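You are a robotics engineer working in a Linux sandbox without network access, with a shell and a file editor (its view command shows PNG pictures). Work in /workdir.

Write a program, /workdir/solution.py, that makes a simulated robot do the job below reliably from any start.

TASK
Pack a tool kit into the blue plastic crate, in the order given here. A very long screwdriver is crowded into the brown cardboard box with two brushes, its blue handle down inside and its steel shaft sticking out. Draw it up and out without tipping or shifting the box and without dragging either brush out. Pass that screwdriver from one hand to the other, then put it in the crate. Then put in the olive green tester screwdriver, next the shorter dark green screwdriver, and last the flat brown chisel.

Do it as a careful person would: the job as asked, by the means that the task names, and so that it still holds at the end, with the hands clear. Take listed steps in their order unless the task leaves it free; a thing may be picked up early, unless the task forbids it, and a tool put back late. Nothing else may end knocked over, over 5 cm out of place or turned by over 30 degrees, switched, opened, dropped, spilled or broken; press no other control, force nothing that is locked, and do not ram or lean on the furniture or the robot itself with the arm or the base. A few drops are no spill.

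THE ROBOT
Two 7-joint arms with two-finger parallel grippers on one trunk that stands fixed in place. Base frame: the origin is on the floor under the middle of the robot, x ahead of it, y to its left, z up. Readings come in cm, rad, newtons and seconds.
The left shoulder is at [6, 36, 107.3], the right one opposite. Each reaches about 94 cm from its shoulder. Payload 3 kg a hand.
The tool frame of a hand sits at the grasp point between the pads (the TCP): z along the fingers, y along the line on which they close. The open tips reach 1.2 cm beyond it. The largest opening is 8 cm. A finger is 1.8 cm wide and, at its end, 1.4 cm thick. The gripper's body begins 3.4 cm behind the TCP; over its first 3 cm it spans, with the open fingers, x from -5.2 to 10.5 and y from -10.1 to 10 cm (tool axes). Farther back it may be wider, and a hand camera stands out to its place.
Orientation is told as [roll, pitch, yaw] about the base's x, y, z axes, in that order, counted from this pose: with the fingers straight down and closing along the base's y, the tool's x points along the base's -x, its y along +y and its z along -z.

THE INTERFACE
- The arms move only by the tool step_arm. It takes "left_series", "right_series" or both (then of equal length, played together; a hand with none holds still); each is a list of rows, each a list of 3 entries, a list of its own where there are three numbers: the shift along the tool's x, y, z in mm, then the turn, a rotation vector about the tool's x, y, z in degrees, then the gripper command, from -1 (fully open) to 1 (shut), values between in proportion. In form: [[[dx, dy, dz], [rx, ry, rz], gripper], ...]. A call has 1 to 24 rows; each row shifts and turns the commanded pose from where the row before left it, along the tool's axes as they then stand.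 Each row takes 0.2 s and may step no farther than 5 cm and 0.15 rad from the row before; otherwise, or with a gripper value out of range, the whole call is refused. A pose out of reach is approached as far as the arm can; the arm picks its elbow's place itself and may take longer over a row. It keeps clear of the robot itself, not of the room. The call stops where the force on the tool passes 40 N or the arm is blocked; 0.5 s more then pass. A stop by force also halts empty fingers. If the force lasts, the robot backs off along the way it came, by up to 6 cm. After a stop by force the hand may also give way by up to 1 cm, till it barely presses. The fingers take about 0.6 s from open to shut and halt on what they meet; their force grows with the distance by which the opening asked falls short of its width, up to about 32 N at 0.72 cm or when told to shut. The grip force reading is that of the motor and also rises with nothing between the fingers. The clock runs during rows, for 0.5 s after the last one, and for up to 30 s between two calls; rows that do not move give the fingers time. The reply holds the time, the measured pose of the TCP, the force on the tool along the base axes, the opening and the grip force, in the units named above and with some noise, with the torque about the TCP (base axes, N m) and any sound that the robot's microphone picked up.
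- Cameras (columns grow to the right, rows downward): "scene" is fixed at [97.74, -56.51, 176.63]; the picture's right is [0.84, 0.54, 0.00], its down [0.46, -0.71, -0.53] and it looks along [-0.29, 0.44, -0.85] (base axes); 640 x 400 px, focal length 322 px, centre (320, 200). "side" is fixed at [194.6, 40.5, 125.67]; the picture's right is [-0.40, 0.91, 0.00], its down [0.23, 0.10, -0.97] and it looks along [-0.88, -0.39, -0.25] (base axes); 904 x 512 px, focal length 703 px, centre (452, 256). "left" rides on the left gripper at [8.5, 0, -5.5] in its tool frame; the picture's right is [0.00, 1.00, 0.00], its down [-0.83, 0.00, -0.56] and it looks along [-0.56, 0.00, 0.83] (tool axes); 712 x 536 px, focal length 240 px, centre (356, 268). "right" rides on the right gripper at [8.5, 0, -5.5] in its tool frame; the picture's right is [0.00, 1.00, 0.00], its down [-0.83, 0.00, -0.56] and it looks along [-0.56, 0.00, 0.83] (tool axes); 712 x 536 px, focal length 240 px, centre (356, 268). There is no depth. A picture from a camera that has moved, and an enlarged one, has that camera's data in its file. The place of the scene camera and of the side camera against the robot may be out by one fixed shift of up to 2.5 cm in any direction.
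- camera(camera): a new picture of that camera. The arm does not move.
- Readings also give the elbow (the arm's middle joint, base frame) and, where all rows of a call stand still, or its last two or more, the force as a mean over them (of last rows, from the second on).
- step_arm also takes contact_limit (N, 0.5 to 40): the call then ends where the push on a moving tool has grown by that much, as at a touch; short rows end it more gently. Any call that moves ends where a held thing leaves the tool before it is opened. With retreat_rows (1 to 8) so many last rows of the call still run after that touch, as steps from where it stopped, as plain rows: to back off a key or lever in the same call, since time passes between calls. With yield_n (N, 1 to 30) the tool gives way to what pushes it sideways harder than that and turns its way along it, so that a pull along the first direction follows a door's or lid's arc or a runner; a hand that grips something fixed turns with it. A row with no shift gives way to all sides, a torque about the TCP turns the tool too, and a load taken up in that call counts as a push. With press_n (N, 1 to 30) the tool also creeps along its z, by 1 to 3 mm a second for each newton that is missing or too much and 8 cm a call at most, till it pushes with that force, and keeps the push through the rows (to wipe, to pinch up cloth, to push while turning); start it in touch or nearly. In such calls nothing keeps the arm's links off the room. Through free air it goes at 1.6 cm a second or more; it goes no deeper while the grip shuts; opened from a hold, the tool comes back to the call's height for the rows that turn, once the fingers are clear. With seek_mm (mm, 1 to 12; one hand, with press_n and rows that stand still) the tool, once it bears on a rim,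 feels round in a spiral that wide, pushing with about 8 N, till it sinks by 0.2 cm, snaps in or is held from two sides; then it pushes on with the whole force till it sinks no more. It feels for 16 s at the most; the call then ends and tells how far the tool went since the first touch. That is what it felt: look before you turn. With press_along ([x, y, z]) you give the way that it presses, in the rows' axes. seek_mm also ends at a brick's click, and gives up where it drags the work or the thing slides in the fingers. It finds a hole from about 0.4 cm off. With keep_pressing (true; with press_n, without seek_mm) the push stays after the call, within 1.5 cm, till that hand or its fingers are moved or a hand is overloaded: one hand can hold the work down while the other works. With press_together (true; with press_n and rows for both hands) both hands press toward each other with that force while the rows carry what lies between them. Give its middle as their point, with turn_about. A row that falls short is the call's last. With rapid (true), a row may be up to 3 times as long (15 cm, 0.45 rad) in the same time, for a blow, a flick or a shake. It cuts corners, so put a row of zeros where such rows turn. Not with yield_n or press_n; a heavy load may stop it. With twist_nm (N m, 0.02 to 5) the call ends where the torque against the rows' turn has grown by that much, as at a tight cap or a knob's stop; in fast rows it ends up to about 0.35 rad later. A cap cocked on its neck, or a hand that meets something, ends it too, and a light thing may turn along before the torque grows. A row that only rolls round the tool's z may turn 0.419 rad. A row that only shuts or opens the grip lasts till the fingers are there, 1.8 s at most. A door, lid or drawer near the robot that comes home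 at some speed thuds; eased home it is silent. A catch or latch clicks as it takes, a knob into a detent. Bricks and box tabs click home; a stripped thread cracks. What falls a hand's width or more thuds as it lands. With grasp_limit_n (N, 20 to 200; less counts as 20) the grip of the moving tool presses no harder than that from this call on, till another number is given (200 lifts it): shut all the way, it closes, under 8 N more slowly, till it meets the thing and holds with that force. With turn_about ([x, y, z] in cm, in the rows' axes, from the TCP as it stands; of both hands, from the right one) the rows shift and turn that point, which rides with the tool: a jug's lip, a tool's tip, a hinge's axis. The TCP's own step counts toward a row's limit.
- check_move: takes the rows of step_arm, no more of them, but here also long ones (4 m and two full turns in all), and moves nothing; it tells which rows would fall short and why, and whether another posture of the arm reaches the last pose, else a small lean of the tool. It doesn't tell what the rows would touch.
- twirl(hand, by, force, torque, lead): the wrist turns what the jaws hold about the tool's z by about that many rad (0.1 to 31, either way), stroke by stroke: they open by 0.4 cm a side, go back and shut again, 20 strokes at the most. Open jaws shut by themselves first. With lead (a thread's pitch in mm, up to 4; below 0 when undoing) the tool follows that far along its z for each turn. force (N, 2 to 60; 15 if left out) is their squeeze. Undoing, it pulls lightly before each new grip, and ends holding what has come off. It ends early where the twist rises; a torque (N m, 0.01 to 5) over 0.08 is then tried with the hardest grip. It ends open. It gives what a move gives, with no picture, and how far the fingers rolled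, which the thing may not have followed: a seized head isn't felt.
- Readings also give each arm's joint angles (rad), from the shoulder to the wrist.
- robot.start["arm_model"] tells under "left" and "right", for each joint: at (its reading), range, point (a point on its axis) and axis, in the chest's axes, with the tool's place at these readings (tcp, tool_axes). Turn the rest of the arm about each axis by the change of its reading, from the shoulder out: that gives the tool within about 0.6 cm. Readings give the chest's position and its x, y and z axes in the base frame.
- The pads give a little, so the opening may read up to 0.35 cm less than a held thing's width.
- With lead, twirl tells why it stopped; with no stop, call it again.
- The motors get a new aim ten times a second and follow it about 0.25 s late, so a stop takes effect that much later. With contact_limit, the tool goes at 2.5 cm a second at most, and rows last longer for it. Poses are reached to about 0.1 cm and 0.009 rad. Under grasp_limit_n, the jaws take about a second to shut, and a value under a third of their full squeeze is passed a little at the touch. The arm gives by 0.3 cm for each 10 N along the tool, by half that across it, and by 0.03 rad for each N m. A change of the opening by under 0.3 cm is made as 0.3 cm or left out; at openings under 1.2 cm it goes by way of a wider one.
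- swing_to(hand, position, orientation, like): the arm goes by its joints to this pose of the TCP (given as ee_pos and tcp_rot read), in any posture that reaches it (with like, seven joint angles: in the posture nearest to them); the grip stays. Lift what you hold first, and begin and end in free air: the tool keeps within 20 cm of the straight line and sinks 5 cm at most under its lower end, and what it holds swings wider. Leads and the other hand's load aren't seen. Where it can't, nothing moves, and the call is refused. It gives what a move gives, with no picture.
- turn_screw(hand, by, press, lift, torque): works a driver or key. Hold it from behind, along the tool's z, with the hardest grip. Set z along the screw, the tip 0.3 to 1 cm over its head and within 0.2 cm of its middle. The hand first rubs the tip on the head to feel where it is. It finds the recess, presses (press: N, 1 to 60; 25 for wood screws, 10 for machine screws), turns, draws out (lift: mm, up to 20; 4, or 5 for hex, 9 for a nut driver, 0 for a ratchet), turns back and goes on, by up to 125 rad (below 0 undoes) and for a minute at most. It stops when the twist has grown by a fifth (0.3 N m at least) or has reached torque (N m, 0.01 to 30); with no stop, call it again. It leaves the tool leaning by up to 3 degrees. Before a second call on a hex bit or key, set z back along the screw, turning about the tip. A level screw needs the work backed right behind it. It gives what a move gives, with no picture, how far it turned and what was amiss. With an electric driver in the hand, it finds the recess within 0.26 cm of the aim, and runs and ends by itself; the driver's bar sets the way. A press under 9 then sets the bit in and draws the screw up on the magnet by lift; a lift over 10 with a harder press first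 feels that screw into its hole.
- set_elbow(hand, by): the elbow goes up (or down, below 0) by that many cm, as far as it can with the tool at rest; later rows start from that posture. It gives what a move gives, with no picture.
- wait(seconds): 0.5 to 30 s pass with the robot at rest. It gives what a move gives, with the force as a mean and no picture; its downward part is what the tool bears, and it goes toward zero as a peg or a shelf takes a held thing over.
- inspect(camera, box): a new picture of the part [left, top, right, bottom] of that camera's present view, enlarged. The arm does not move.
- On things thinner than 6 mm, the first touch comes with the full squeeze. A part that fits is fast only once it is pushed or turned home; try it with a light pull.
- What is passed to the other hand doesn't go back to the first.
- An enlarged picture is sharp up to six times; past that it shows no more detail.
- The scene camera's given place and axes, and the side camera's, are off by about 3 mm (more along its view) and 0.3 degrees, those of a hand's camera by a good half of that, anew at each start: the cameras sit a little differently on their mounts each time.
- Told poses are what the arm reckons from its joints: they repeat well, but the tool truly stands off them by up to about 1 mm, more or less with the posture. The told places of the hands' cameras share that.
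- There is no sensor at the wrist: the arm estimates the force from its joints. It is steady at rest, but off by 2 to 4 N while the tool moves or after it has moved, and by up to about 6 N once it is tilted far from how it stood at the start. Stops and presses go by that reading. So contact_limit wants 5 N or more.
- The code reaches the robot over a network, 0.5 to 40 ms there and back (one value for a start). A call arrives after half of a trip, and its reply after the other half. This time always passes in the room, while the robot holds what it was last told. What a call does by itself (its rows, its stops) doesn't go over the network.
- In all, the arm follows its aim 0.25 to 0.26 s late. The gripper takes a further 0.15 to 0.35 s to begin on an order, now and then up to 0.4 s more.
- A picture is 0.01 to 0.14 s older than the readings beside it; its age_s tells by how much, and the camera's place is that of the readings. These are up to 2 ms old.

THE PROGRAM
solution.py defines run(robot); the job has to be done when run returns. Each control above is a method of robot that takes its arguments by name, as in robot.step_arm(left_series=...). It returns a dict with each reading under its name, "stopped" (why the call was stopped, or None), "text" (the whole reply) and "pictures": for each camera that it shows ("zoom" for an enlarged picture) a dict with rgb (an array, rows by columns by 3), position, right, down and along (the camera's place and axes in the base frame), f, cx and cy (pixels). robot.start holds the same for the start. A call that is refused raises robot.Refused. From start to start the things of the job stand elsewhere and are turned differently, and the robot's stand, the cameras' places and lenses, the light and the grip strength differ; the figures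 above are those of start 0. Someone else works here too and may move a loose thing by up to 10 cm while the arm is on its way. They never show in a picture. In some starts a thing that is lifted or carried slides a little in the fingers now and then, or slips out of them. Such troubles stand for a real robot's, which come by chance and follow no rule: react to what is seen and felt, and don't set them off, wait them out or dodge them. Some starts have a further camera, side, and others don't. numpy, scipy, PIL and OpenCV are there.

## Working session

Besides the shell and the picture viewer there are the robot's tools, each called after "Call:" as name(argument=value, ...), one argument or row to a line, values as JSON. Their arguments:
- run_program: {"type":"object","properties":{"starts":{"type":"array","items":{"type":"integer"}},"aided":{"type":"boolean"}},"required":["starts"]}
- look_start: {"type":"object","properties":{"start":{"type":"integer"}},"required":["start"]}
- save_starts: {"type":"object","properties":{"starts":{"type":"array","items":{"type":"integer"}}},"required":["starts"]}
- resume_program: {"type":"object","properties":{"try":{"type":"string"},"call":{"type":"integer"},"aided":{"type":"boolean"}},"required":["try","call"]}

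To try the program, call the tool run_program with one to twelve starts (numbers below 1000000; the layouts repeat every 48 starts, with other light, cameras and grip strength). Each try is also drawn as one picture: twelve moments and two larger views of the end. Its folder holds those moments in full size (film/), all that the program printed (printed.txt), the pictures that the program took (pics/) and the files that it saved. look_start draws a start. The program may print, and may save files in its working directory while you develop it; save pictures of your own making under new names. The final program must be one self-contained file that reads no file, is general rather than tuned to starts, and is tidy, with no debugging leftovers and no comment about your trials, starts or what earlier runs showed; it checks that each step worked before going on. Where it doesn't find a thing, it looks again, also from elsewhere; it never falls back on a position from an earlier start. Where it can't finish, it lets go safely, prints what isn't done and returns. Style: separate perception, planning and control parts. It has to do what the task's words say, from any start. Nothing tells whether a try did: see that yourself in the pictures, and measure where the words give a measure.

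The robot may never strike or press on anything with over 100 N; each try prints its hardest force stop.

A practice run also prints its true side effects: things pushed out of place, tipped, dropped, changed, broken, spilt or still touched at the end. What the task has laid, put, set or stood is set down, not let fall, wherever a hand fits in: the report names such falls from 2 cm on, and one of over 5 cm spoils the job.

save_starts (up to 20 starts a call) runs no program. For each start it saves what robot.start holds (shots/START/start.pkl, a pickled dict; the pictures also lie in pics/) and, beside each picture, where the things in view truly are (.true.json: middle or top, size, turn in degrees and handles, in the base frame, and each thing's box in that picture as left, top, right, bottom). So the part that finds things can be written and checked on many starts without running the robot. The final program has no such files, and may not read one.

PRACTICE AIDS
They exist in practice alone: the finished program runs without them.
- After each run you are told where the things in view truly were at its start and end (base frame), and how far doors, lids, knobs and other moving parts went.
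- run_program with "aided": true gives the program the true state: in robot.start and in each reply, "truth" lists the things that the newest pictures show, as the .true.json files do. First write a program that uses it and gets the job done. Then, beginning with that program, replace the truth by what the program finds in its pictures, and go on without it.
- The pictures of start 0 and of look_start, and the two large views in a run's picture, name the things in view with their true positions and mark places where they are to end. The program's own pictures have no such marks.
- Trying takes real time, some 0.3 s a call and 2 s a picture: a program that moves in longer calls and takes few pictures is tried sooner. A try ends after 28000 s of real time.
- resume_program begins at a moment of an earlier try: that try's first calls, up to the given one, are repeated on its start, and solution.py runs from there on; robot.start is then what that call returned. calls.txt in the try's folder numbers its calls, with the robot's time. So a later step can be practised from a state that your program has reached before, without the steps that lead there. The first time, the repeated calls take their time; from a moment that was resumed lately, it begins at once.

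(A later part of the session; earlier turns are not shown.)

```bash
cd /workdir; cat src/e_job.py
```

```text
# =============================================================================
# The job
# =============================================================================

PARKING = {hand: hand_pose((50, side * 52, 121), -side * 0.5, -0.2) for hand, side in SIDE.items()}
SURVEY = {"left": hand_pose((66, 14, 120), 0, 0.05), "right": hand_pose((66, -26, 120), 0, 0.05)}
SURVEY_CROSS = np.array([(5.5, 0, 0), (0, 4, 0), (-4, 0, 0), (0, -6, 0), (0, 0, 0)])
SURVEY_SHIFTS = np.array([(0, 0, 0), (-3, 6, -2), (-6, -4, 4)])
MOST_STEPS = 30
MOST_REPEATS = 5
MOST_NUDGES = 3
MOST_STRAY = 16.0
AWKWARD = 16.0


class Job:
    """Packs the kit tool by tool; after a setback it looks again and goes on from what it finds."""

    def __init__(self, robot):
        self.rig = Rig(robot)
        self.room = self.planner = self.crate_in_scene = None
        self.scene, self.last_views = self.rig.first_views["scene"], []
        self.packer = self.packer_grips = self.hold = self.doubted = None
        self.last_seen = {}
        self.survey_shifts = itertools.cycle(SURVEY_SHIFTS)
        self.passed = False
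        self.relaid, self.nudges, self.dead_ends, self.packed = set(), Counter(), Counter(), []

    # ---- looking ------------------------------------------------------------

    def survey_from(self, shift):
        views = {hand: [] for hand in SIDE}
        for step in SURVEY_CROSS:
            self.rig.glide({hand: shifted(SURVEY[hand], shift + step) for hand in SIDE})
            self.rig.settle()
            for hand in SIDE:
                views[hand].append(self.rig.look(hand))
        points, colours = zip(*(stereo_cloud(cross[-1], cross[:-1]) for cross in views.values()))
        self.last_views = views["left"][::2] + views["right"][-1:]
        return build_room(np.vstack(points), np.vstack(colours), self.last_views)

    def survey(self):
        """Builds the room's model and notes where the tools lie."""
        rig, earlier = self.rig, self.room
        for shift in itertools.islice(self.survey_shifts, len(SURVEY_SHIFTS)):
            try:
                self.room = room = self.survey_from(shift)
                break
            except Setback as setback:
                print(f"Survey: {setback}; looking from elsewhere.")
        else:
            raise Halt("the bench with the crate was not found")
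        if earlier:
            room.let_go = earlier.let_go
        self.planner = Planner(rig.arms, room, rig.mishaps)
        self.packer = self.packer or ("left" if room.crate[1, 3] > 0 else "right")
        self.crate_in_scene = seek_crate(self.scene, room.crate, 4, rise=2.5)[0]
        views = [rig.look_closely(hand, patch(np.r_[rig.tcp(hand)[:2, 3], room.level], (25, 28))) for hand in SIDE]
        for tool in KIT:
            if tool in self.packed:
                room.tools[tool] = earlier.tools[tool]
            else:
                self.note(tool, sight_tool(views, room, tool, np.array([60, 0, room.level]), np.array([40, 55])))
        room.set_clutter(true_clutter(room))
        if LONG not in room.tools and (LONG not in self.last_seen or self.seen_at_box(LONG)):
            if self.note(LONG, sight_standing(self.last_views, room, LONG), LEAST_STANDING_SCORE) is not None:
                room.clear_round(LONG)

    def seen_at_box(self, tool):
        return tool in self.last_seen and self.room.over_box(self.last_seen[tool], 3)

    def survey_again(self):
        """Builds the room's model anew, from another place."""
        self.crate_moved()
        for hand in SIDE:
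            self.travel(hand, SURVEY[hand])
            self.rig.grip(hand, FULL_OPENING)
        self.survey()

    def crate_moved(self):
        """Follows the crate in the scene camera; tells whether it stands elsewhere than it did."""
        view, before = self.rig.look("scene"), self.crate_in_scene
        T = follow_crate(view, self.scene, before)
        if T is None:
            return False
        self.room.move_crate(self.room.crate @ inverse(before) @ T)
        self.scene, self.crate_in_scene = view, T
        print("The crate has been moved.")
        return True

    def note(self, tool, sightings, least_score=LEAST_SCORE):
        """Enters the best sighting of a tool in the room's model, or strikes the tool from it."""
        self.room.tools.pop(tool, None)
        if sightings and sightings[0].score > least_score:
            self.room.tools[tool] = sightings[0].pose
            self.last_seen[tool] = tool.point(sightings[0].pose)
        return self.room.tools.get(tool)

    def review_packed(self, view):
        """Enters where the packed tools lie now, as far as a view shows them."""
        for tool in self.packed:
            sightings = sight_again(view, self.room, tool, self.room.tools[tool])
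            if sightings and sightings[0].score > SURE_SCORE and self.room.in_crate(tool.point(sightings[0].pose)):
                self.note(tool, sightings)

    def look_over(self, target, earlier):
        """A view down on a place, from whichever hand has the better way to it."""
        rig, options = self.rig, []
        for hand in SIDE:
            with suppress(Setback):
                T, price = self.planner.overlook(hand, rig.tcp(hand), target, rig.body(OTHER[hand]), earlier)
                options.append((price, hand, T))
        if not options:
            raise Setback("no hand can look at the place")
        _, hand, T = min(options, key=lambda option: option[0])
        self.travel(hand, T)
        rig.grip(hand, FULL_OPENING)
        return rig.look_closely(hand, patch(target, (24, 24)))

    def search(self, tool):
        """Has the hands look for a tool from place to place. A fallen one may lean on something,
        which takes several views to tell; till then only a sure sighting counts."""
        room, views, sightings = self.room, [], []
        may_lean = tool in room.let_go and not tool.flat
        for target in self.planner.search_places(self.last_seen.get(tool)):
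            with suppress(Setback):
                views.append(self.look_over(target, views))
                self.review_packed(views[-1])
                sightings += sight_tool(views[-1:], room, tool, target, 28)[:1]
                if may_lean and len(views) > 1 and all(s.score < SURE_SCORE for s in sightings):
                    self.last_views = views[-4:]
                    sightings += sight_propped(self.last_views, room, tool, target)
                sightings.sort(key=lambda s: -s.score)
                if self.note(tool, sightings, SURE_SCORE if may_lean and len(views) < 3 else LEAST_SCORE) is not None:
                    return

    def locate(self, tool):
        """Where a tool is; if that is not known, it is looked for."""
        if tool is LONG and tool not in self.room.tools and self.seen_at_box(tool):
            self.survey_again()
        if tool not in self.room.tools:
            unseen = tool not in self.last_seen
            self.search(tool)
            if tool not in self.room.tools:
                self.survey_again()
            elif self.room.propped(tool, self.room.tools[tool]):
                self.room.clear_round(tool)
            elif unseen:
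                self.room.set_clutter(true_clutter(self.room))
        if tool not in self.room.tools:
            raise Halt(f"the {tool.name} was not found")
        return self.room.tools[tool]

    def watch(self, tcp):
        """Takes the free hand to where it sees the held tool from the side, with its hand at tcp."""
        rig, hand = self.rig, self.hold.hand
        watcher, bodies = OTHER[hand], np.vstack([rig.body(hand), rig.arms[hand].body(tcp)])
        self.travel(watcher, self.planner.side_view(rig.tcp(watcher), self.hold, tcp, bodies))

    def review_grip(self):
        """Has the free hand's camera measure how the held tool sits, if need be from a better
        place; tells whether that has changed."""
        rig, hold = self.rig, self.hold
        tcp = rig.tcp(hold.hand)
        ends, margin = carry(tcp, hold.ends()), 3 + 0.2 * hold.lever
        for again in (False, True):
            if again:
                self.watch(tcp)
            view = rig.look_closely(OTHER[hold.hand], corners(ends.min(0) - margin, ends.max(0) + margin))
            sighting = sight_held(view, hold, tcp)
            self.check_hold()
            if sighting.score > SURE_SCORE and sighting.shown > 0.2:
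                self.hold = Hold(hold.hand, hold.tool, inverse(tcp) @ sighting.pose)
                break
        return np.linalg.norm(self.hold.ends() - hold.ends(), axis=1).max() > 1.2

    # ---- moving -------------------------------------------------------------

    def holds(self, hand):
        return self.hold is not None and self.hold.hand == hand

    def check_hold(self):
        """Makes sure that the fingers still hold the tool."""
        hold = self.hold
        if hold and self.rig.opening(hold.hand) < 0.5 * min(hold.least_width, hold.tool.grips[-1][2]):
            place = hold.tool.point(self.rig.tcp(hold.hand) @ hold.grip, hold.tool.balance)
            self.last_seen[hold.tool] = self.room.let_go[hold.tool] = place
            self.hold = None
            raise Setback(f"the {hold.tool.name} slipped out of the {hold.hand} hand")

    def route(self, hand, goal):
        rig, other = self.rig, self.rig.body(OTHER[hand])
        if self.holds(OTHER[hand]):
            other = np.vstack([other, self.hold.balls(rig.tcp(OTHER[hand]))])
        opening = max(rig.opening(hand), rig.asked[hand])
        return self.planner.route(hand, rig.tcp(hand), goal, opening, self.hold if self.holds(hand) else None, other)

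    def follow(self, hand, route):
        for T in route:
            self.rig.glide({hand: T}, 0.8 if self.holds(hand) else 1.0)
            self.check_hold()
            if self.rig.stray(hand) > MOST_STRAY:
                raise Setback(f"the {hand} elbow has strayed")
            self.rig.lift_elbow(hand)

    def travel(self, hand, goal):
        """Takes a hand to a goal by a clear route; the other hand makes way if it has to."""
        if np.sum(gap(self.rig.tcp(hand), goal)) > 0.05:
            try:
                route = self.route(hand, goal)
            except Setback:
                self.park(OTHER[hand])
                route = self.route(hand, goal)
            self.follow(hand, route)

    def park(self, hand):
        """Takes an empty hand out of the way."""
        if not self.holds(hand) and gap(self.rig.tcp(hand), PARKING[hand])[0] > 2:
            self.follow(hand, self.route(hand, PARKING[hand]))

    # ---- the steps ----------------------------------------------------------

    def hand_for(self, tool):
        """The hand that has to take a tool up for its next step."""
        return OTHER[self.packer] if tool is LONG and not self.passed else self.packer

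    def purpose(self, tool):
        """What a tool is taken up for: the bounds of that step's parameters, and its cost for a hold."""
        planner = self.planner
        if self.hand_for(tool) == self.packer:
            return planner.stow_bounds(tool), planner.stow_cost
        self.packer_grips = grips = planner.stowing_grips(self.packer, tool)
        return planner.MEETING_BOUNDS, lambda hold, p: planner.meeting_cost(hold, grips, p)

    def choose_plan(self, tool, T):
        """The way to take a tool, for its next step or for laying it nearer;
        if there is none, the way to push it out into the open."""
        planner, hand = self.planner, self.hand_for(tool)
        best, price = None, np.inf
        with suppress(Setback):
            best, price = planner.pick(hand, tool, T, *self.purpose(tool))
        if price < 5:
            return best
        price -= planner.stowing_grips(self.packer, tool)[1].min()
        helpers = (hand,) if tool is LONG and self.passed else SIDE
        for helper in () if best and tool in self.relaid else helpers:
            with suppress(Setback):
                pick, cost = planner.relay(helper, tool, T, hand)
                if cost < price:
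                    best, price = pick, cost
        spent = self.nudges[tool] >= MOST_NUDGES
        if best and price > AWKWARD and not spent:
            with suppress(Setback):
                return planner.nudge(helpers, tool, T)
        if not best and spent and self.room.in_crate(tool.point(T)):
            raise Setback(f"pushing does not free the {tool.name}")
        return best or planner.nudge(helpers, tool, T)

    def last_look(self, hand, tool, T):
        """Makes sure that a tool still lies at T, by the fingers; a second look at the same place overrules it."""
        view = self.rig.look(hand)
        there = fit_lying(view, view.clear, self.room, tool, T)
        overruled = self.doubted is not None and gap(self.doubted, T)[0] < 1.0
        self.doubted = None
        if there.shown > 0.15 and there.edges < LEAST_EDGES and not overruled:
            self.doubted = T
            raise Setback(f"the {tool.name} no longer lies by the fingers")

    def approach(self, plan, expected):
        """Brings the fingers down to a tool and tells how it lies and how much higher the bench was felt;
        or None if a close look shows that the plan no longer suits it."""
        rig, room, hand, tool = self.rig, self.room, plan.hand, plan.tool
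        self.park(OTHER[hand])
        rig.asked[hand] = float(plan.opening)
        self.travel(hand, backed(plan.aim(expected, room.floor(tool.point(expected))), STAND_OFF))
        T = self.note(tool, sight_again(rig.look(hand), room, tool, expected))
        if T is None:
            raise Setback(f"the {tool.name} is not where it was seen")
        if tool.flat and T[:3, 0] @ expected[:3, 0] < 0:
            T = T @ pose(spin(EZ, np.pi), tool.length * EX)
        T = self.planner.adapt(plan, expected, T)
        if T is None:
            return None
        aim = plan.aim(T, room.floor(tool.point(T)))
        rig.glide({hand: backed(aim, STAND_OFF - 2)})
        error = rig.touch_down(hand, shifted(aim, -SKIM * EZ))
        if error is not None:
            rig.glide({hand: shifted(rig.tcp(hand), SKIM * EZ)})
        self.last_look(hand, tool, shifted(T, (error or 0.0) * EZ))
        return T, error or 0.0

    def take_up(self, pick, T, error):
        """Shuts the fingers on the tool that lies between them and lifts it."""
        rig, room, hand, tool = self.rig, self.room, pick.hand, pick.tool
        hold = pick.grasp(T, room.floor(tool.point(T)))[1]
        rig.pinch(hold, 0.5 + 4 * abs(pick.way[3]))
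        self.hold = hold
        del room.tools[tool]
        room.relevel(error)
        rig.creep(hand, shifted(rig.tcp(hand), self.planner.lift(tool, T) * EZ))

    def push(self, nudge, T, error):
        """Pushes the tool that lies by the finger; where it ends up has to be seen."""
        rig, hand = self.rig, nudge.hand
        del self.room.tools[nudge.tool]
        self.nudges[nudge.tool] += 1
        rig.creep(hand, shifted(rig.tcp(hand), nudge.stroke(T, self.room.level + error)[2] + SKIM * EZ), np.inf)
        rig.creep(hand, backed(rig.tcp(hand), STAND_OFF))

    def draw_out(self, draw, expected):
        """Takes a tool that stands in the box or leans on something, frees it and takes it up bit by bit;
        if it catches, or the box or a brush comes along, it lets the tool down again."""
        rig, room, hand, tool = self.rig, self.room, draw.hand, draw.tool
        self.park(OTHER[hand])
        rig.asked[hand] = draw.opening
        self.travel(hand, backed(draw.stages(expected)[0][0], STAND_OFF))
        fit, least_score = (fit_propped, LEAST_SCORE) if isinstance(draw, Hoist) else (fit_standing, LEAST_STANDING_SCORE)
        sighting = fit([rig.look(hand), *self.last_views], room, tool, expected)
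        del room.tools[tool]
        if sighting.score < least_score:
            raise Setback(f"the {tool.name} is not where it was seen")
        (aim, freed, drawn), hold = draw.stages(sighting.pose)
        rig.creep(hand, aim, 0.6)
        rig.pinch(hold, 0.45)
        self.hold, before = hold, rig.look("scene")
        for place in np.linspace(freed, drawn, 4):
            if not rig.creep(hand, place, np.inf) or not box_at_rest(rig.look("scene"), before, room):
                rig.mishaps.append(freed)
                rig.creep(hand, freed, np.inf)
                rig.creep(hand, aim, np.inf)
                rig.grip(hand, draw.opening)
                self.hold = None
                rig.creep(hand, backed(rig.tcp(hand), STAND_OFF))
                raise Setback(f"the {tool.name} caught on something")

    def make_room(self, tool, T):
        """If a packed tool keeps the hand from a fallen one and can itself be taken,
        has it and those after it laid anew; tells whether it does."""
        for k, other in reversed(list(enumerate(self.packed))):
            place = self.room.tools.pop(other)
            freed = self.planner.awkwardness([self.packer], tool, T) < AWKWARD
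            self.room.tools[other] = place
            if freed and self.planner.awkwardness([self.packer], other, place) < AWKWARD:
                print(f"The {other.name} has to make room for the {tool.name}.")
                del self.packed[k:]
                return True
        return False

    def leave(self, tool):
        print(f"The {tool.name} is left as it lies in the crate; no hand fits in to set it down again.")
        self.packed.append(tool)

    def lies_in_place(self, tool):
        """Whether a tool lies in the crate with no step left to do before that."""
        if self.hold or self.hand_for(tool) != self.packer:
            return False
        middle = tool.point(self.locate(tool))
        return self.room.in_crate(middle) and middle[2] < self.room.level + CRATE_SIZE[2] - 2

    def fetch(self, tool):
        """Takes a tool up, or pushes it to where it can be taken."""
        expected = self.locate(tool)
        try:
            plan = self.choose_plan(tool, expected)
        except Setback:
            self.dead_ends[tool] += 1
            if self.dead_ends[tool] > 1 and self.lies_in_place(tool):
                if self.dead_ends[tool] > 2 or not self.make_room(tool, expected):
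                    self.leave(tool)
                return
            del self.room.tools[tool]
            if self.dead_ends[tool] == 2:
                self.survey_again()
            raise
        if isinstance(plan, Draw):
            self.draw_out(plan, expected)
        elif reached := self.approach(plan, expected):
            (self.take_up if isinstance(plan, Pick) else self.push)(plan, *reached)
        if self.hold and plan.relay:
            self.lay_nearer()

    def hand_over(self):
        """Passes the held tool to the other hand."""
        rig, planned = self.rig, self.hold
        giver, taker = planned.hand, OTHER[planned.hand]
        giving, taking, taken = self.planner.meet(planned, self.packer_grips, rig.tcp(giver))
        opening = float(taken.width + 3.5)
        if separation(rig.body(taker), place_balls(giving, HAND)) < 15:
            self.park(taker)
        self.travel(giver, giving)
        rig.asked[taker] = opening
        self.travel(taker, backed(taking, STAND_OFF))
        self.review_grip()
        aim = rig.tcp(giver) @ self.hold.grip @ inverse(giving @ planned.grip) @ taking
        if gap(aim, taking)[0] > 4:
            return
        self.travel(taker, backed(aim, STAND_OFF - 2))
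        rig.creep(taker, aim, 0.6)
        self.check_hold()
        try:
            rig.pinch(taken, 0.45)
        except Setback:
            rig.creep(taker, backed(aim, STAND_OFF))
            raise
        self.hold, self.passed = taken, True
        rig.grip(giver, planned.width + 3.5)
        rig.creep(giver, backed(rig.tcp(giver), STAND_OFF))
        self.check_hold()

    def release(self, rise):
        """Lets go of the tool, which rests on something, and rises; tells where it should now lie."""
        rig, hand, tool = self.rig, self.hold.hand, self.hold.tool
        self.check_hold()
        T = rig.tcp(hand) @ self.hold.grip
        rig.grip(hand, self.hold.width + RELEASE_GAP)
        self.hold = None
        self.last_seen[tool] = self.room.let_go[tool] = middle = tool.point(T)
        self.room.tools[tool] = tool.lying_at(middle, heading(T), self.room.floor(middle))
        rig.creep(hand, shifted(rig.tcp(hand), rise * EZ))
        return self.room.tools[tool]

    def set_down(self, berth):
        """Lowers the held tool to its berth and lets go; tells where it should now lie."""
        rig, hand = self.rig, self.hold.hand
        if berth.gap > 0.3:
            rig.creep(hand, berth.tcp, 1.0)
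        elif rig.touch_down(hand, shifted(berth.tcp, -berth.gap * EZ), 1.2) is not None:
            rig.glide({hand: shifted(rig.tcp(hand), (SKIM + abs(berth.tcp[2, 1]) * RELEASE_GAP / 2) * EZ)})
        return self.release(berth.rise)

    def lay_nearer(self):
        """Lays the held tool on the open bench, where the hand that needs it can take it well."""
        hand, tool = self.hold.hand, self.hold.tool
        berth = self.planner.rest(self.hold, self.rig.tcp(hand), self.hand_for(tool))
        self.travel(hand, shifted(berth.tcp, berth.rise * EZ))
        self.relaid.add(tool)
        self.set_down(berth)

    def stow(self):
        """Lays the held tool in the crate and makes sure that it lies there."""
        rig, room, hand, tool = self.rig, self.room, self.hold.hand, self.hold.tool
        self.crate_moved()
        try:
            berth = self.planner.stow(self.hold, rig.tcp(hand))
        except Setback:
            return self.lay_nearer()
        entry = shifted(berth.tcp, berth.rise * EZ)
        if tool is LONG:
            self.watch(entry)
        self.travel(hand, entry)
        if self.crate_moved() or (tool is LONG and self.review_grip()):
            return
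        expected = self.set_down(berth)
        view = rig.look(hand)
        self.note(tool, sight_again(view, room, tool, expected))
        if self.crate_moved():
            room.tools.pop(tool, None)
        else:
            self.review_packed(view)
        if room.in_crate(tool.point(self.locate(tool))):
            print(f"The {tool.name} is in the crate.")
            self.packed.append(tool)

    def untangle(self, hand):
        """Brings an arm whose elbow has strayed back to its usual posture, stretched out high over the bench."""
        rig = self.rig
        self.park(OTHER[hand])
        high = rig.tcp(hand)
        high[2, 3] = max(high[2, 3], self.room.level + 40)
        rig.creep(hand, high, np.inf)
        rig.unwind(hand)
        rig.glide({hand: hand_pose((72, SIDE[hand] * 26, high[2, 3]), coordinates(rig.tcp(hand))[5])})
        rig.lift_elbow(hand)
        rig.resume_posture(hand)

    def recover(self):
        """After a setback, draws the empty hands back from whatever they are near."""
        if self.hold:
            with suppress(Setback):
                self.rig.grip(self.hold.hand, 0)
                self.check_hold()
        for hand in SIDE:
            T = self.rig.tcp(hand)
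            if not self.holds(hand) and T[2, 3] < self.room.level + 6:
                with suppress(Setback):
                    self.rig.grip(hand, max(self.rig.opening(hand), self.rig.asked[hand]))
                    self.rig.creep(hand, shifted(T, 6 * EZ) if self.room.in_crate(T[:3, 3]) else backed(T, 8))
            if self.rig.stray(hand) > MOST_STRAY:
                with suppress(Setback):
                    self.untangle(hand)

    def advance(self, tool):
        """Takes the next step with a tool."""
        if self.hold is None:
            self.fetch(tool)
        elif self.hold.hand != self.hand_for(tool):
            self.lay_nearer()
        elif self.hold.hand == self.packer:
            self.stow()
        else:
            self.hand_over()

    def pack(self, tool):
        """Takes steps with a tool till it has been seen to lie in the crate, or an earlier one has to make room."""
        setbacks, before = Counter(), len(self.packed)
        for _ in range(MOST_STEPS):
            try:
                self.advance(tool)
            except Setback as setback:
                print(f"Setback: {setback}.")
                setbacks[str(setback)] += 1
                self.recover()
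            if len(self.packed) != before:
                return
            if max(setbacks.values(), default=0) > MOST_REPEATS:
                break
        if not self.lies_in_place(tool):
            raise Halt(f"the {tool.name} could not be packed")
        self.leave(tool)

    def lower_here(self):
        """Sets the held tool down on whatever is under it."""
        hand, tcp = self.hold.hand, self.rig.tcp(self.hold.hand)
        height = self.planner.headroom(np.vstack([self.hold.balls(tcp), self.rig.body(hand)]))
        self.rig.touch_down(hand, shifted(tcp, -height * EZ), np.inf)
        self.rig.glide({hand: shifted(self.rig.tcp(hand), 3 * SKIM * EZ)})
        self.release(2 * LIFT)

    def finish(self):
        """Sets down what is still held and takes the hands out of the way."""
        for way in (self.lay_nearer, self.lower_here):
            if self.hold:
                with suppress(Setback):
                    way()
        for hand in (*SIDE, *SIDE):
            with suppress(Setback):
                self.park(hand)


def run(robot):
    job = Job(robot)
    try:
        job.survey()
        while len(job.packed) < len(KIT):
            job.pack(KIT[len(job.packed)])
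    except (Halt, Setback) as reason:
        print(f"Stopped: {reason}.")
        print("Not packed: " + ", ".join(tool.name for tool in KIT if tool not in job.packed) + ".")
    if job.planner:
        job.finish()
```

```bash
cd /workdir; cat src/c_planning.py
```

```text
# =============================================================================
# Planning
# =============================================================================

LEAST_SLACK = 0.25
SKIM = 0.1
STAND_OFF = 11.0
LIFT = 3.5
RELEASE_GAP = 1.6
SWING = 0.2
NUDGE_GAP = 0.9


def patch(centre, half):
    """The corners of a level patch round a point."""
    return corners(centre - np.r_[half, 0], centre + np.r_[half, 0])


def least(balls, distances):
    return (distances - balls[..., 3]).min(-1)


def separation(a, b):
    """The least gap between two sets of balls."""
    a, b = a.astype(np.float32), b.astype(np.float32)
    squares = dot(a[..., :3], a[..., :3]) + np.swapaxes(dot(b[..., :3], b[..., :3]), -1, -2)
    squares -= 2 * a[..., :3] @ np.swapaxes(b[..., :3], -1, -2)
    return (np.sqrt(np.abs(squares)) - a[..., 3:] - b[..., None, :, 3]).min((-1, -2))


def backed(T, by):
    """A hand's pose drawn back along its fingers."""
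    return shifted(T, -T[..., :3, 2] * by)


def run_up(T):
    """Poses on the straight way by which a hand comes to a pose along its fingers, or leaves it."""
    return np.stack([backed(T, by) for by in np.linspace(0, STAND_OFF, 5)])


def lean(T):
    return np.arccos(np.clip(-T[..., 2, 2], -1, 1))


def effort_of(start, goals):
    """A small cost for how far a hand has to go and to turn."""
    cosine = ((start[:3, :3] * goals[..., :3, :3]).sum((-1, -2)) - 1) / 2
    return 0.015 * np.linalg.norm(goals[..., :3, 3] - start[:3, 3], axis=-1) + 0.3 * np.arccos(np.clip(cosine, -1, 1))


def strain(*slacks):
    """A cost for each row of slacks that grows as one runs out; over 100 once one has."""
    slacks = np.column_stack(slacks)
    short = np.maximum(LEAST_SLACK - slacks, 0)
    return (3 * np.exp(-np.maximum(slacks, 0) / 0.6) + 10 * short).sum(1) + 100 * short.any(1)


def optimise(cost, bounds, rng, effort=1.0, hints=()):
    """The cheapest parameters that a random search within the bounds finds, and their cost.
    Hints are parameters that are worth trying."""
    low, high = np.array(bounds, float).T

    def costs(rows):
        return np.concatenate([cost(part.T) for part in np.array_split(rows, 1 + len(rows) // 300)])

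    pool = np.clip(np.vstack([rng.uniform(low, high, (int(1500 * effort), len(low))), *hints]), low, high)
    price = costs(pool)
    for spread, lines in ((0.15, 40), (0.1, 28), (0.07, 20), (0.05, 14), (0.03, 10), (0.03, 6), (0.015, 4), (0.008, 3)):
        kept = np.argsort(price)[:int(lines * effort + 0.5)]
        steps = rng.normal(0, spread, (len(kept), 400 // lines, len(low))) * (high - low)
        steps *= rng.random(steps.shape) < 0.6
        steps[:, 0] = 0
        tried = np.clip(pool[kept, None] + steps, low, high)
        prices = costs(tried.reshape(-1, len(low))).reshape(len(kept), -1)
        pool, price = tried[np.arange(len(kept)), prices.argmin(1)], prices.min(1)
    return pool[price.argmin()], price.min()


def cheapest_path(lengths, least_strains, strain_of, most_checks=250):
    """The cheapest chain of legs from point 0 to point 1, or None. The true strain of a leg,
    strain_of(i, j), is worked out only once the leg looks worth taking."""
    prices, known = lengths + least_strains + 0.3, np.zeros(lengths.shape, bool)
    while True:
        usable = (prices < 100) & (known | (known.sum() < 2 * most_checks))
        following = csgraph.dijkstra(prices * usable, indices=1, return_predecessors=True)[1]
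        if following[0] < 0:
            return None
        path = [0]
        while path[-1] != 1:
            path.append(following[path[-1]])
        unknown = [(i, j) for i, j in zip(path, path[1:]) if not known[i, j]]
        if not unknown:
            return path
        for i, j in unknown:
            prices[i, j] = prices[j, i] = lengths[i, j] + strain_of(i, j)
            known[i, j] = known[j, i] = True


def square_grip(s, flip, pitch):
    """The pose of a tool in a hand that holds it at s, pitched about the line of closing."""
    rot = spin(EY, pitch) @ spin(EZ, np.pi * (flip > 0)) @ FINGERS_DOWN
    return inverse(pose(rot, np.multiply.outer(s, EX)))


@dataclass
class Pick:
    """A way to take a lying tool: the place along it, and the hand's flip, pitch and skew."""
    hand: str
    tool: Tool
    way: np.ndarray
    relay: bool = False     # whether the tool is only to be laid where it can be taken better

    @property
    def opening(self):
        width, skew = self.tool.grip_near(self.way[0])[1], np.abs(self.way[3])
        return np.minimum((width + 2 * PAD_HALF_WIDTH * np.sin(skew)) / np.cos(skew) + 2.6, FULL_OPENING)

    def grasp(self, T, floor):
        """The hand's pose on the tool that lies at T, and the hold that it gives."""
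        s, flip, pitch, skew = self.way
        s = self.tool.grip_near(s)[0]
        rot = spin(EY, pitch) @ spin(EZ, np.pi * (flip > 0)) @ FINGERS_DOWN
        pos = self.tool.point(T, s)
        pos[..., 2] = floor + SKIM + fingertip_depth(rot, 0)
        grip = inverse(pose(spin(EZ, heading(T)) @ rot, pos)) @ T
        return pose(spin(EZ, heading(T) + skew) @ rot, pos), Hold(self.hand, self.tool, grip)

    def aim(self, T, floor):
        return self.grasp(T, floor)[0]


@dataclass
class Nudge:
    """A way to push a lying tool with one open finger: the place along it (beyond it for its ends),
    the side, the push's veer and length, and the hand's yaw, pitch and roll."""
    hand: str
    tool: Tool
    way: np.ndarray
    opening = FULL_OPENING

    def stroke(self, T, floor):
        """The hand's pose beside the tool that lies at T, the point that it pushes, and the push."""
        place, side, veer, length, yaw, pitch, roll = self.way
        s = np.clip(place, 0, self.tool.length)
        endwise = s != place
        inward = np.where(endwise, np.pi * (place > s), -np.copysign(np.pi / 2, side))
        normal, way = (spin(EZ, heading(T) + inward + turn)[..., 0] for turn in (0, veer))
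        point = self.tool.point(T, s)
        finger = (point - normal * (PAD_HALF_WIDTH + ~endwise * self.tool.radius(s))[..., None] - NUDGE_GAP * way
                  + spin(EZ, heading(T))[:, 1] * (0.35 * side * endwise)[..., None])
        rot = spin(EZ, heading(T) + yaw) @ spin(EY, pitch) @ spin(EX, roll) @ FINGERS_DOWN
        to_middle = rot[..., 1] * np.copysign((FULL_OPENING + PAD_THICKNESS) / 2, rot[..., 2, 1:2])
        pos = finger + to_middle - 0.6 * rot[..., 2]
        pos[..., 2] = floor + SKIM + fingertip_depth(rot, FULL_OPENING)
        return pose(rot, pos), point, way * (length * np.where(endwise, 0.6, 1) + NUDGE_GAP)[..., None]

    def aim(self, T, floor):
        return self.stroke(T, floor)[0]

    def outcome(self, T, share=1.0):
        """Where the tool that lies at T should be after a share of the push."""
        _, point, push = self.stroke(T, 0.0)
        return self.tool.pushed(T, point, share * (push - NUDGE_GAP * unit(push)))


@dataclass
class Draw:
    """A way to draw a standing tool out of the box: the place along it, the hand's flip, pitch and roll
    round it, and the two turns about its butt that free it from the rim."""
    hand: str
    tool: Tool
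    way: np.ndarray
    height: float           # how high the tool's lower end is taken
    relay: bool = False
    opening = 4.5

    def passage(self, T):
        """The poses of the tool that stands at T once it is freed, and once it is up."""
        freed = T @ pose(spin(np.stack([0 * self.way[4], *self.way[4:]], -1)))
        return freed, shifted(freed, freed[..., :3, 0] * (self.height - T[2, 3]) / freed[..., 2, :1])

    def stages(self, T):
        """The hand's poses with the tool as it stands at T, freed, and up; and the hold."""
        s, flip, pitch, roll = self.way[:4]
        hold = Hold(self.hand, self.tool, square_grip(s, flip, pitch))
        in_tool = pose(spin(EX, roll)) @ inverse(hold.grip)
        return np.stack([stage @ in_tool for stage in (T, *self.passage(T))]), hold


class Hoist(Draw):
    """A way to lift a tool straight off what it leans on; a level shift, not a turn, frees it."""

    def passage(self, T):
        freed = shifted(T, np.stack([*self.way[4:], 0 * self.way[4] + 1.5], -1))
        lowest = self.tool.point(T, [0, self.tool.length])[:, 2].min()
        return freed, shifted(freed, max(self.height - lowest, LIFT) * EZ)


@dataclass
class Berth:
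    """Where a hand lets go of a tool, how far above that it comes in, and the gap left under it."""
    tcp: np.ndarray
    rise: float
    gap: float


class Planner:
    """Chooses grasps, places and routes that the arms can reach without touching anything."""

    def __init__(self, arms, room, mishaps=()):
        self.arms, self.room, self.mishaps = arms, room, mishaps
        self.rng = np.random.default_rng(0)
        self.stowings = defaultdict(list)   # for each tool, the grips and berths in the crate found so far

    def search(self, cost, bounds, what, hints=()):
        for effort in (1.0, 3.0):
            best, price = optimise(cost, bounds, self.rng, effort, hints)
            if price < 100:
                return best, price
        raise Setback(f"there is no clear way to {what}")

    def wariness(self, tcp):
        """A cost for poses that are like those at which a hand was held up."""
        return sum(6 * np.exp(-effort_of(T, tcp) / 0.12) for T in self.mishaps)

    def clearance(self, balls):
        return least(balls, self.room.distance(balls[..., :3]))

    def tool_clearance(self, balls, but):
        return least(balls, self.room.tool_distance(balls[..., :3], but))

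    def litter(self, balls):
        """How likely bits too low to be seen lie by the balls, from 0 to 1; they lie round the clutter."""
        return np.exp(-np.maximum(least(balls, self.room.clutter_distance(balls[..., :3])), 0) / 8)

    def sweep(self, before, after):
        """A cost for dragging balls over the bench toward the clutter, where bits may lie in their way."""
        near, nearer = (self.litter(balls[..., None, :]) for balls in (before, after))
        lengths = np.linalg.norm(after - before, axis=-1)
        return (lengths * (0.05 + np.maximum(3 * nearer - 2 * near, 0.3 * near))).max(-1)

    def headroom(self, balls):
        return least(balls, balls[..., 2] - self.room.floor(balls[..., :3]))

    def slacks(self, hand, poses, opening):
        """What a hand has to spare at each of the poses: in reach, in roll, in the wrist,
        between hand or arm and what stands about, and between palm and bench."""
        arm, limits = self.arms[hand].posture(poses)
        body = place_balls(poses, hand_balls(opening))
        free = [self.clearance(body), self.clearance(arm), self.headroom(body[..., FINGERS:, :]) - 0.6]
        return np.concatenate([limits, np.stack(free, -1)], -1)

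    # ---- picking up ---------------------------------------------------------

    def pick_bounds(self, tool):
        return [(tool.grips[0][0], tool.grips[-1][1]), (-1, 1), (-0.75, 0.75), (-0.9, 0.9)]

    def lift(self, tool, T):
        """How far a tool that lies at T is lifted straight up before it is carried off."""
        return LIFT + (CRATE_SIZE[2] - CRATE_FLOOR) * self.room.in_crate(tool.point(T))

    def pick_cost(self, pick, T):
        room, tool = self.room, pick.tool
        tcp, hold = pick.grasp(T, room.floor(tool.point(T)))
        poses = np.stack([*run_up(tcp), *(shifted(tcp, z * EZ) for z in np.arange(self.lift(tool, T), 0, -5))])
        closing = place_balls(tcp, hand_balls(np.linspace(pick.opening, hold.width, 3))[..., :FINGERS, :])
        squared = hold.balls(tcp)
        before, after = (least(balls, room.leeway(balls[..., :3], room.in_crate(tool.point(T))))
                         for balls in (place_balls(T, tool.balls()), squared))
        crowding = np.maximum(min(before, 1.5) - after, 0)
        cost = strain(self.slacks(pick.hand, poses, pick.opening).min(0), 10 * (after - min(before, 0) + 0.7),
                      self.tool_clearance(closing, tool).min(0),
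                      self.tool_clearance(place_balls(tcp, HAND[FINGERS:]), None))
        skew = np.abs(pick.way[3])
        cost += skew * hold.lever * (0.4 + 0.1 * hold.lever * self.litter(squared)) + 8 * skew ** 2 + 3 * crowding ** 2
        return cost + 1.5 * lean(tcp) ** 2 + tool.imbalance(hold.place) + self.wariness(tcp), hold

    def adapt(self, plan, expected, seen):
        """The pose of the tool for a pick or a nudge to aim at: the seen one, or one a little toward
        the expected one if that keeps the hand clear. None if the plan no longer suits."""
        tool, single = plan.tool, replace(plan, way=plan.way[:, None])
        floor = self.room.floor(tool.point(seen))
        distance, angle = gap(plan.aim(seen, floor), plan.aim(expected, floor))
        shift, turn = tool.point(expected) - tool.point(seen), wrap(heading(expected) - heading(seen))
        for share in (0, 0.35, 0.7, 1):
            T = tool.lying_at(tool.point(seen) + share * shift, heading(seen) + share * turn, floor)
            cost = self.pick_cost(single, T)[0] if isinstance(plan, Pick) else self.nudge_cost(single, T)
            if cost[0] < 100 and distance < 2.0 and angle < 0.25 and share * distance < 0.6:
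                return T
        return None

    def pick(self, hand, tool, T, bounds, sequel):
        """The best way to take a tool, counting the cost of what the hold is then used for."""
        def cost(p):
            price, hold = own_cost(replace(plan, way=p[:len(ways)]), T)
            return price + sequel(hold, p[len(ways):])

        room, round_it = self.room, [tool.grips[-1][:2], (-1, 1), (-0.75, 0.75), (-np.pi, np.pi)]
        if not room.propped(tool, T):
            plan, ways, own_cost = Pick(hand, tool, None), self.pick_bounds(tool), self.pick_cost
        elif room.in_box(T[:3, 3]):
            height = room.box_contents()[:, 2].max(initial=room.level + BOX_SIZE[2]) + 3
            plan, ways, own_cost = Draw(hand, tool, None, height), round_it + [(-0.3, 0.3)] * 2, self.draw_cost
        else:
            height = room.level + CRATE_SIZE[2]
            plan, ways, own_cost = Hoist(hand, tool, None, height), round_it + [(-3, 3)] * 2, self.hoist_cost
        best, price = self.search(cost, ways + list(bounds), f"take the {tool.name}")
        return replace(plan, way=best[:len(ways)]), price

    def relay(self, hand, tool, T, taker):
        """The best way to take a tool only to lay it where the taker can take it better, and its cost."""
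        pick, price = self.pick(hand, tool, T, self.REST_BOUNDS, lambda hold, p: self.rest_cost(hold, p, taker))
        return replace(pick, relay=True), price + 1 + 0.2 * tool.length

    # ---- taking a tool that does not lie flat -------------------------------

    def raising_cost(self, plan, stages):
        """The cost of the hand's way to such a tool and up with it."""
        poses = np.stack([*run_up(stages[0]), *np.linspace(*stages[1:], 4)])
        body = place_balls(poses[:2], hand_balls(plan.opening))
< truncated lines 323-400 >
... 2] = floor + depth + gap_left
        tcp = pose(rot, pos)
        fall = tool.point(tcp @ hold.grip, tool.balance)[..., 2] - (floor + tool.lying - tool.slope * tool.balance)
        rise = np.where(self.room.in_crate(pos), CRATE_SIZE[2] - CRATE_FLOOR + 2 - gap_left, LIFT) + SWING * hold.lever
        return Berth(tcp, rise, gap_left), fall

    def berth_cost(self, hold, berth, fall, p):
        poses = np.stack([shifted(berth.tcp, np.multiply.outer(berth.rise * k, EZ)) for k in (0, 0.33, 0.67, 1)])
        opening = hold.width + RELEASE_GAP
        low = np.concatenate([place_balls(berth.tcp, hand_balls(opening)), hold.balls(berth.tcp)], -2)
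        cost = strain(self.slacks(hold.hand, poses, opening).min(0), 0.8 * self.tool_clearance(low, hold.tool) + 0.1,
                      4.3 - fall)
        tilt = 0.4 * lean(berth.tcp) ** 2 + (6 if hold.tool.flat else 1.5) * p[3] ** 2 + 3 * p[4] ** 2
        cost += tilt + self.wariness(berth.tcp)
        return cost + 0.5 * np.maximum(fall, 0) ** 2 + 3 * np.maximum(fall - 1.5, 0) + 0.5 * (berth.gap > 0)

    def stow_bounds(self, tool):
        x, y = CRATE_SIZE[:2] / 2 - CRATE_WALL - 3
        roll = 0.3 if tool.flat else 0.6
        return [(-x, x), (-y, y), (-np.pi, np.pi), (-roll, roll), (-0.36, 4.0 / tool.length), (-4, 3)]

    def stow_cost(self, hold, p):
        berth, fall = self.berth(hold, self.room.crate, p)
        balls = hold.balls(berth.tcp)
        crowding = 1.5 * np.exp(-np.maximum(self.tool_clearance(balls, hold.tool), 0) / 2)
        balls = place_balls(inverse(self.room.crate), balls)
        inside = CRATE_SIZE[:2] / 2 - CRATE_WALL - np.abs(balls[..., :2]) - balls[..., 3:]
        return self.berth_cost(hold, berth, fall, p) + strain(inside.min(-2)) + crowding

    def stow(self, hold, tcp):
        def cost(p):
            return self.stow_cost(hold, p) + effort_of(tcp, self.berth(hold, self.room.crate, p)[0].tcp)

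        hints = [way[3:] for way in self.stowings[hold.tool]]
        best, _ = self.search(cost, self.stow_bounds(hold.tool), f"lay the {hold.tool.name} in the crate", hints)
        return self.berth(hold, self.room.crate, best)[0]

    REST_BOUNDS = [(45, 85), (-30, 30), (-np.pi, np.pi), (-0.1, 0.1), (-0.05, 0.05), (0, 0)]

    def rest_cost(self, hold, p, taker):
        """The cost of laying a tool on the bench for a hand to take it up again from above."""
        berth, fall = self.berth(hold, pose(), p)
        balls, T = hold.balls(berth.tcp), berth.tcp @ hold.grip
        grips = hold.tool.point(T, hold.tool.grip_near(hold.tool.balance * np.array([[0.4], [1.1], [1.9]]))[0])
        again = [self.slacks(taker, hand_pose(grips + EZ, heading(T) + turn), 5.0).min(0) for turn in (0, np.pi)]
        open_bench = strain(self.room.inland(balls).min(-1) / 4 - 0.5, self.clearance(balls) / 3,
                            self.tool_clearance(balls, hold.tool) / 2,
                            np.where(self.room.in_crate(T[..., :3, 3]), -9, 9))
        cost = self.berth_cost(hold, berth, fall, p) + open_bench + 4 * self.litter(balls)
        return cost + np.minimum(*(strain(s) for s in again))

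    def rest(self, hold, tcp, taker):
        def cost(p):
            return self.rest_cost(hold, p, taker) + effort_of(tcp, self.berth(hold, pose(), p)[0].tcp)

        best, _ = self.search(cost, self.REST_BOUNDS, f"lay the {hold.tool.name} on the bench")
        return self.berth(hold, pose(), best)[0]

    # ---- passing from hand to hand ------------------------------------------

    MEETING_BOUNDS = [(45, 80), (-22, 22), (6, 26), (-np.pi, np.pi), (-0.9, 0.9), (-0.9, 0.9), (0, 1)]

    def stowing_grips(self, hand, tool):
        """Grips from which a hand can lay a tool in the crate, and their costs."""
        def grip(p):
            return square_grip(*p[:3])

        def cost(p):
            return self.stow_cost(Hold(hand, tool, grip(p)), p[3:]) + 0.5 * p[2] ** 2 + 1.5 * tool.imbalance(p[0])

        for effort in (1.0, 3.0):
            found = [optimise(cost, [stretch[:2], (flip, flip), (-0.6, 0.6)] + self.stow_bounds(tool),
                              self.rng, effort, self.stowings[tool]) for stretch in tool.grips for flip in (-1, 1)]
            found = [(way, price) for way, price in found if price < 100]
            if found:
                self.stowings[tool] += [way for way, _ in found]
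                return np.array([grip(way) for way, _ in found]), np.array([price for _, price in found])
        raise Setback(f"there is no clear way to lay the {tool.name} in the crate")

    def meeting(self, hold, grips, p):
        """The poses of giver and taker, the taker's hold and its cost, for a place (x, y, height),
        a heading, the two hands' rolls about the tool and a choice among the taker's grips."""
        x, y, height, yaw, giver_roll, taker_roll, choice = p
        choice = np.minimum(choice * len(grips[0]), len(grips[0]) - 1).astype(int)
        taken = Hold(OTHER[hold.hand], hold.tool, grips[0][choice])
        T = pose(spin(EZ, yaw), np.stack([x, y, self.room.level + height], -1)) @ pose(pos=-hold.tool.balance * EX)
        giver = T @ pose(spin(EX, giver_roll)) @ inverse(hold.grip)
        taker = T @ pose(spin(EX, taker_roll)) @ inverse(taken.grip)
        return giver, taker, taken, grips[1][choice]

    def meeting_cost(self, hold, grips, p):
        giver, taker, taken, cost = self.meeting(hold, grips, p)
        hands, arms = [], []
        for h, tcp in ((hold, giver), (taken, taker)):
            poses = np.stack([tcp, backed(tcp, STAND_OFF)])
            hands.append(place_balls(poses, hand_balls(h.width + 3.5)))
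            arms.append(self.arms[h.hand].posture(poses)[0])
            cost = cost + strain(self.slacks(h.hand, poses, h.width + 3.5).min(0) - (0.5, 0, 0.5, 1, 1, 3))
            cost = cost + 0.3 * lean(tcp) ** 2
        bodies = [np.concatenate([hand[..., FINGERS::2, :], arm], -2) for hand, arm in zip(hands, arms)]
        apart = [separation(part, bodies[1 - k][0]) for k in (0, 1) for part in (arms[k][0], bodies[k][1])]
        uncrossed = SIDE[taken.hand] * (backed(taker, 20) - backed(giver, 20))[:, 1, 3]
        balls = hold.balls(giver, SWING)
        cost += strain(separation(hands[0][0], hands[1][0]) / 1.5 - 0.7, np.min(apart, 0) / 2 - 1.5,
                       uncrossed / 8 - 0.5, self.clearance(balls) / 2 - 0.5, self.room.inland(balls).min(-1) / 4,
                       np.where(self.room.in_crate(balls[..., :3]).any(-1), -9, 9))
        return cost + self.hazard(hold, giver) + np.cos(p[4] - p[5]) ** 2

    def meet(self, hold, grips, tcp):
        """Where the hands meet: the giver's pose, the taker's, and the hold that the taker gets."""
        def cost(p):
            return self.meeting_cost(hold, grips, p) + effort_of(tcp, self.meeting(hold, grips, p)[0])

        best, _ = self.search(cost, self.MEETING_BOUNDS, f"pass the {hold.tool.name}")
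        return self.meeting(hold, grips, best)[:3]

    # ---- looking ------------------------------------------------------------

    def viewpoint(self, hand, now, points, other, flaw):
        """A pose from which a hand's camera has the points in view, and its cost.
        flaw(eye, lines) is the caller's cost for places of the camera and its lines of sight."""
        def cost(tcp):
            eye = carry(tcp, CAMERA_PLACE[None])
            lines = np.linspace(points, eye, 24)[1:]
            body = np.concatenate([place_balls(tcp, HAND[::8]), self.arms[hand].posture(tcp)[0]], -2)
            price = strain(self.slacks(hand, tcp, FULL_OPENING) - (2.5, 0, 1, 3, 3, 6),
                           separation(body, other[::4]) / 3 - 4)
            price += 20 * (1 - dot(unit(points.mean(0) - eye[:, 0]), tcp[:, :3, :3] @ CAMERA_AIM)[:, 0])
            price += 3 * np.exp(-np.maximum(self.room.distance(lines).min(0), 0) / 1.5).mean(-1)
            return price + flaw(eye[:, 0], lines) + effort_of(now, tcp)

        heights = self.room.level + np.array([14, 48])
        bounds = [(38, 90), (-55, 55), heights, (-np.pi, np.pi), (-1.0, 0.6)]
        best, price = self.search(lambda p: cost(hand_pose(p[:3].T, p[3], p[4])), bounds, "look")
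        staying = cost(now[None])[0] - 1.0
        return (now, staying) if staying < price else (hand_pose(best[:3], *best[3:]), price)

    def overlook(self, hand, now, target, other, earlier):
        """A pose that looks down on a place from elsewhere than the earlier views did, and its cost."""
        def flaw(eye, _):
            repeats = sum(4 * np.exp(-np.linalg.norm(eye - view.eye, axis=1) / 12) for view in earlier)
            return repeats + 6 * (1 + unit(target - eye)[:, 2]) + (np.linalg.norm(target - eye, axis=1) / 20 - 2) ** 2

        return self.viewpoint(hand, now, patch(target, (4, 4))[::2], other, flaw)

    def search_places(self, last_seen):
        """Places at which to look for a tool: where it was last seen, then all over the bench."""
        places = np.column_stack(combinations((58.0, 84.0), np.arange(-44.0, 45, 22)))
        places = np.vstack([self.room.crate[:2, 3], places[self.room.inland(places) > -5]])
        centre = (60, 0) if last_seen is None else last_seen[:2]
        places = sorted(places, key=lambda place: np.linalg.norm(place - centre))
        return [np.r_[place, self.room.level] for place in [centre] * 2 + places * 2]

    def side_view(self, now, hold, tcp, other):
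        """A pose from which the free hand sees the held tool from the side."""
        points = hold.tool.point(tcp @ hold.grip, np.linspace(0, hold.tool.length, 7))

        def flaw(eye, lines):
            rays = points.mean(0) - eye
            hidden = block_distance(lines, backed(tcp, 30), np.array([7, 21, 26.6])).min(0) < 0.5
            return (4 * hidden.mean(-1) + 4 * (1 - np.abs(unit(rays) @ tcp[:3, 1])) ** 2
                    + (np.linalg.norm(rays, axis=1) / 50 - 0.9) ** 2)

        return self.viewpoint(OTHER[hold.hand], now, points, other, flaw)[0]

    # ---- routes -------------------------------------------------------------

    def route_slacks(self, hand, poses, opening, hold, swing, other):
        body = place_balls(poses, hand_balls(opening))
        if hold:
            body = np.concatenate([body, hold.balls(poses, swing)], -2)
        everything = np.concatenate([body, self.arms[hand].posture(poses)[0]], -2)
        free = [self.clearance(body) - 1.0, self.headroom(body) - 1.0, body[..., 0].min(-1) - 22,
                self.tool_clearance(body, hold and hold.tool) - 0.5, separation(everything, other) - 2.0]
        return np.concatenate([self.slacks(hand, poses, opening), np.stack(free, -1)], -1)

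    def hazard(self, hold, poses):
        """How badly a tool would land if it fell: far, by a wall, on another tool or near the bench's edge."""
        points = hold.tool.point(poses @ hold.grip, np.linspace(0, hold.tool.length, 5)[:, None])
        height = points[..., 2].mean(0) - self.room.level
        points[..., 2] = self.room.level + 2
        crowded = np.exp(-np.maximum(self.room.distance(points), 0) / 5).mean(0)
        crowded += 0.5 * np.exp(-np.maximum(self.room.tool_distance(points, hold.tool).min(0), 0) / 4)
        return 0.04 * height + 1.5 * crowded + 2 * np.exp(-np.maximum(self.room.inland(points[1]), 0) / 5)

    def exits(self, end, slacks):
        """Pairs of places by which a hand gets out from under something: first aside, then up."""
        aside = end + self.rng.uniform((-12, -12, 0, 0, 0, -0.8), (12, 12, 8, 0, 0, 0.8), (120, 6))
        up = aside.copy()
        up[:, 2] = max(self.room.level + 34, end[2] + 10)
        ways = np.concatenate([np.linspace(end, aside, 6), np.linspace(aside, up, 10)])
        best = np.argsort(strain(np.min([slacks(stage) for stage in ways], 0)))[:4]
        return np.vstack([aside[best], up[best]])

    def way_points(self, a, b, count):
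        """The two ends of a route, places above them, and places strewn about between them."""
        heights = np.arange(min(a[2], b[2]), max(a[2], b[2], self.room.level + 45), 3.0)
        above = [np.r_[c[:2], z, c[3:]] for c in (a, b) for z in (*heights, a[2], b[2]) if z > c[2] + 1]
        shares = np.clip(self.rng.uniform(-0.4, 1.4, (count, 2)), 0, 1)
        strewn = a + (b - a) * np.repeat(shares, 3, axis=1)
        strewn[:, :2] += self.rng.normal(0, 10, (count, 2)) * (self.rng.random((count, 1)) < 0.7)
        strewn[:, 2] = self.rng.choice(heights, count)
        return np.vstack([a, b, *above, strewn])

    def blocked_legs(self, poses):
        """For each pair of poses, whether the straight way between them leads the palm into something."""
        palms = backed(poses, 7)[:, :3, 3].astype(np.float32)
        return self.room.distance(np.linspace(palms[:, None], palms, 16)[1:-1]).min(0) < 2.8

    def route(self, hand, start, goal, opening, hold, other):
        """Poses that lead a hand, with what it holds, to a goal and keep it clear of all."""
        def roll_to_spare(end):
            return min(self.arms[hand].posture(from_coordinates(np.linspace(a, end, 90)))[1][:, 1].min(), 0)

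        def slacks(c):
            nearness = np.clip(1.3 - np.linalg.norm(c[:, :3] - [[a[:3]], [b[:3]]], axis=-1) / 10, 0, 1)
            return (self.route_slacks(hand, from_coordinates(c), opening, hold, swing, other)
                    + (nearness[..., None] * allowance[:, None]).max(0))

        def leg_strain(i, j):
            return strain(slacks(np.linspace(points[i], points[j], int(sizes[i, j] / 2.5) + 2)).min(0)[None])[0]

        a, b = coordinates(start), coordinates(goal)
        turn = wrap(b[5] - a[5])
        b = max((np.r_[b[:5], a[5] + t] for t in (turn, turn - np.copysign(2 * np.pi, turn))), key=roll_to_spare)
        for count, ends, swing in ((150, (), SWING), (0, (a, b), SWING), (20, (a, b), SWING / 2), (0, (a, b), 0)):
            at_ends = self.route_slacks(hand, np.stack([start, goal]), opening, hold, swing, other)
            allowance = np.maximum(0.6 - at_ends, 0)
            points = np.vstack([self.way_points(a, b, count), *(self.exits(end, slacks) for end in ends)])
            crowding = strain(slacks(points))
            points, crowding = points[crowding < 100], crowding[crowding < 100]
            poses = from_coordinates(points)
            sizes = leg_size(points[:, None], points) @ (1, max(hold.lever, 12) if hold else 12)
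            rates = 0.02 + 0.04 * (self.hazard(hold, poses) if hold else 0 * crowding)
            path = cheapest_path(0.3 + sizes * (rates[:, None] + rates) / 2,
                                 np.maximum(crowding[:, None], crowding) + 100 * self.blocked_legs(poses), leg_strain)
            if path:
                break
        else:
            raise Setback(f"there is no clear route for the {hand} hand")
        return [from_coordinates(c) for p, q in zip(points[path], points[path[1:]])
                for c in np.linspace(p, q, int(abs(q[5] - p[5]) / 2.2) + 2)[1:]]
```

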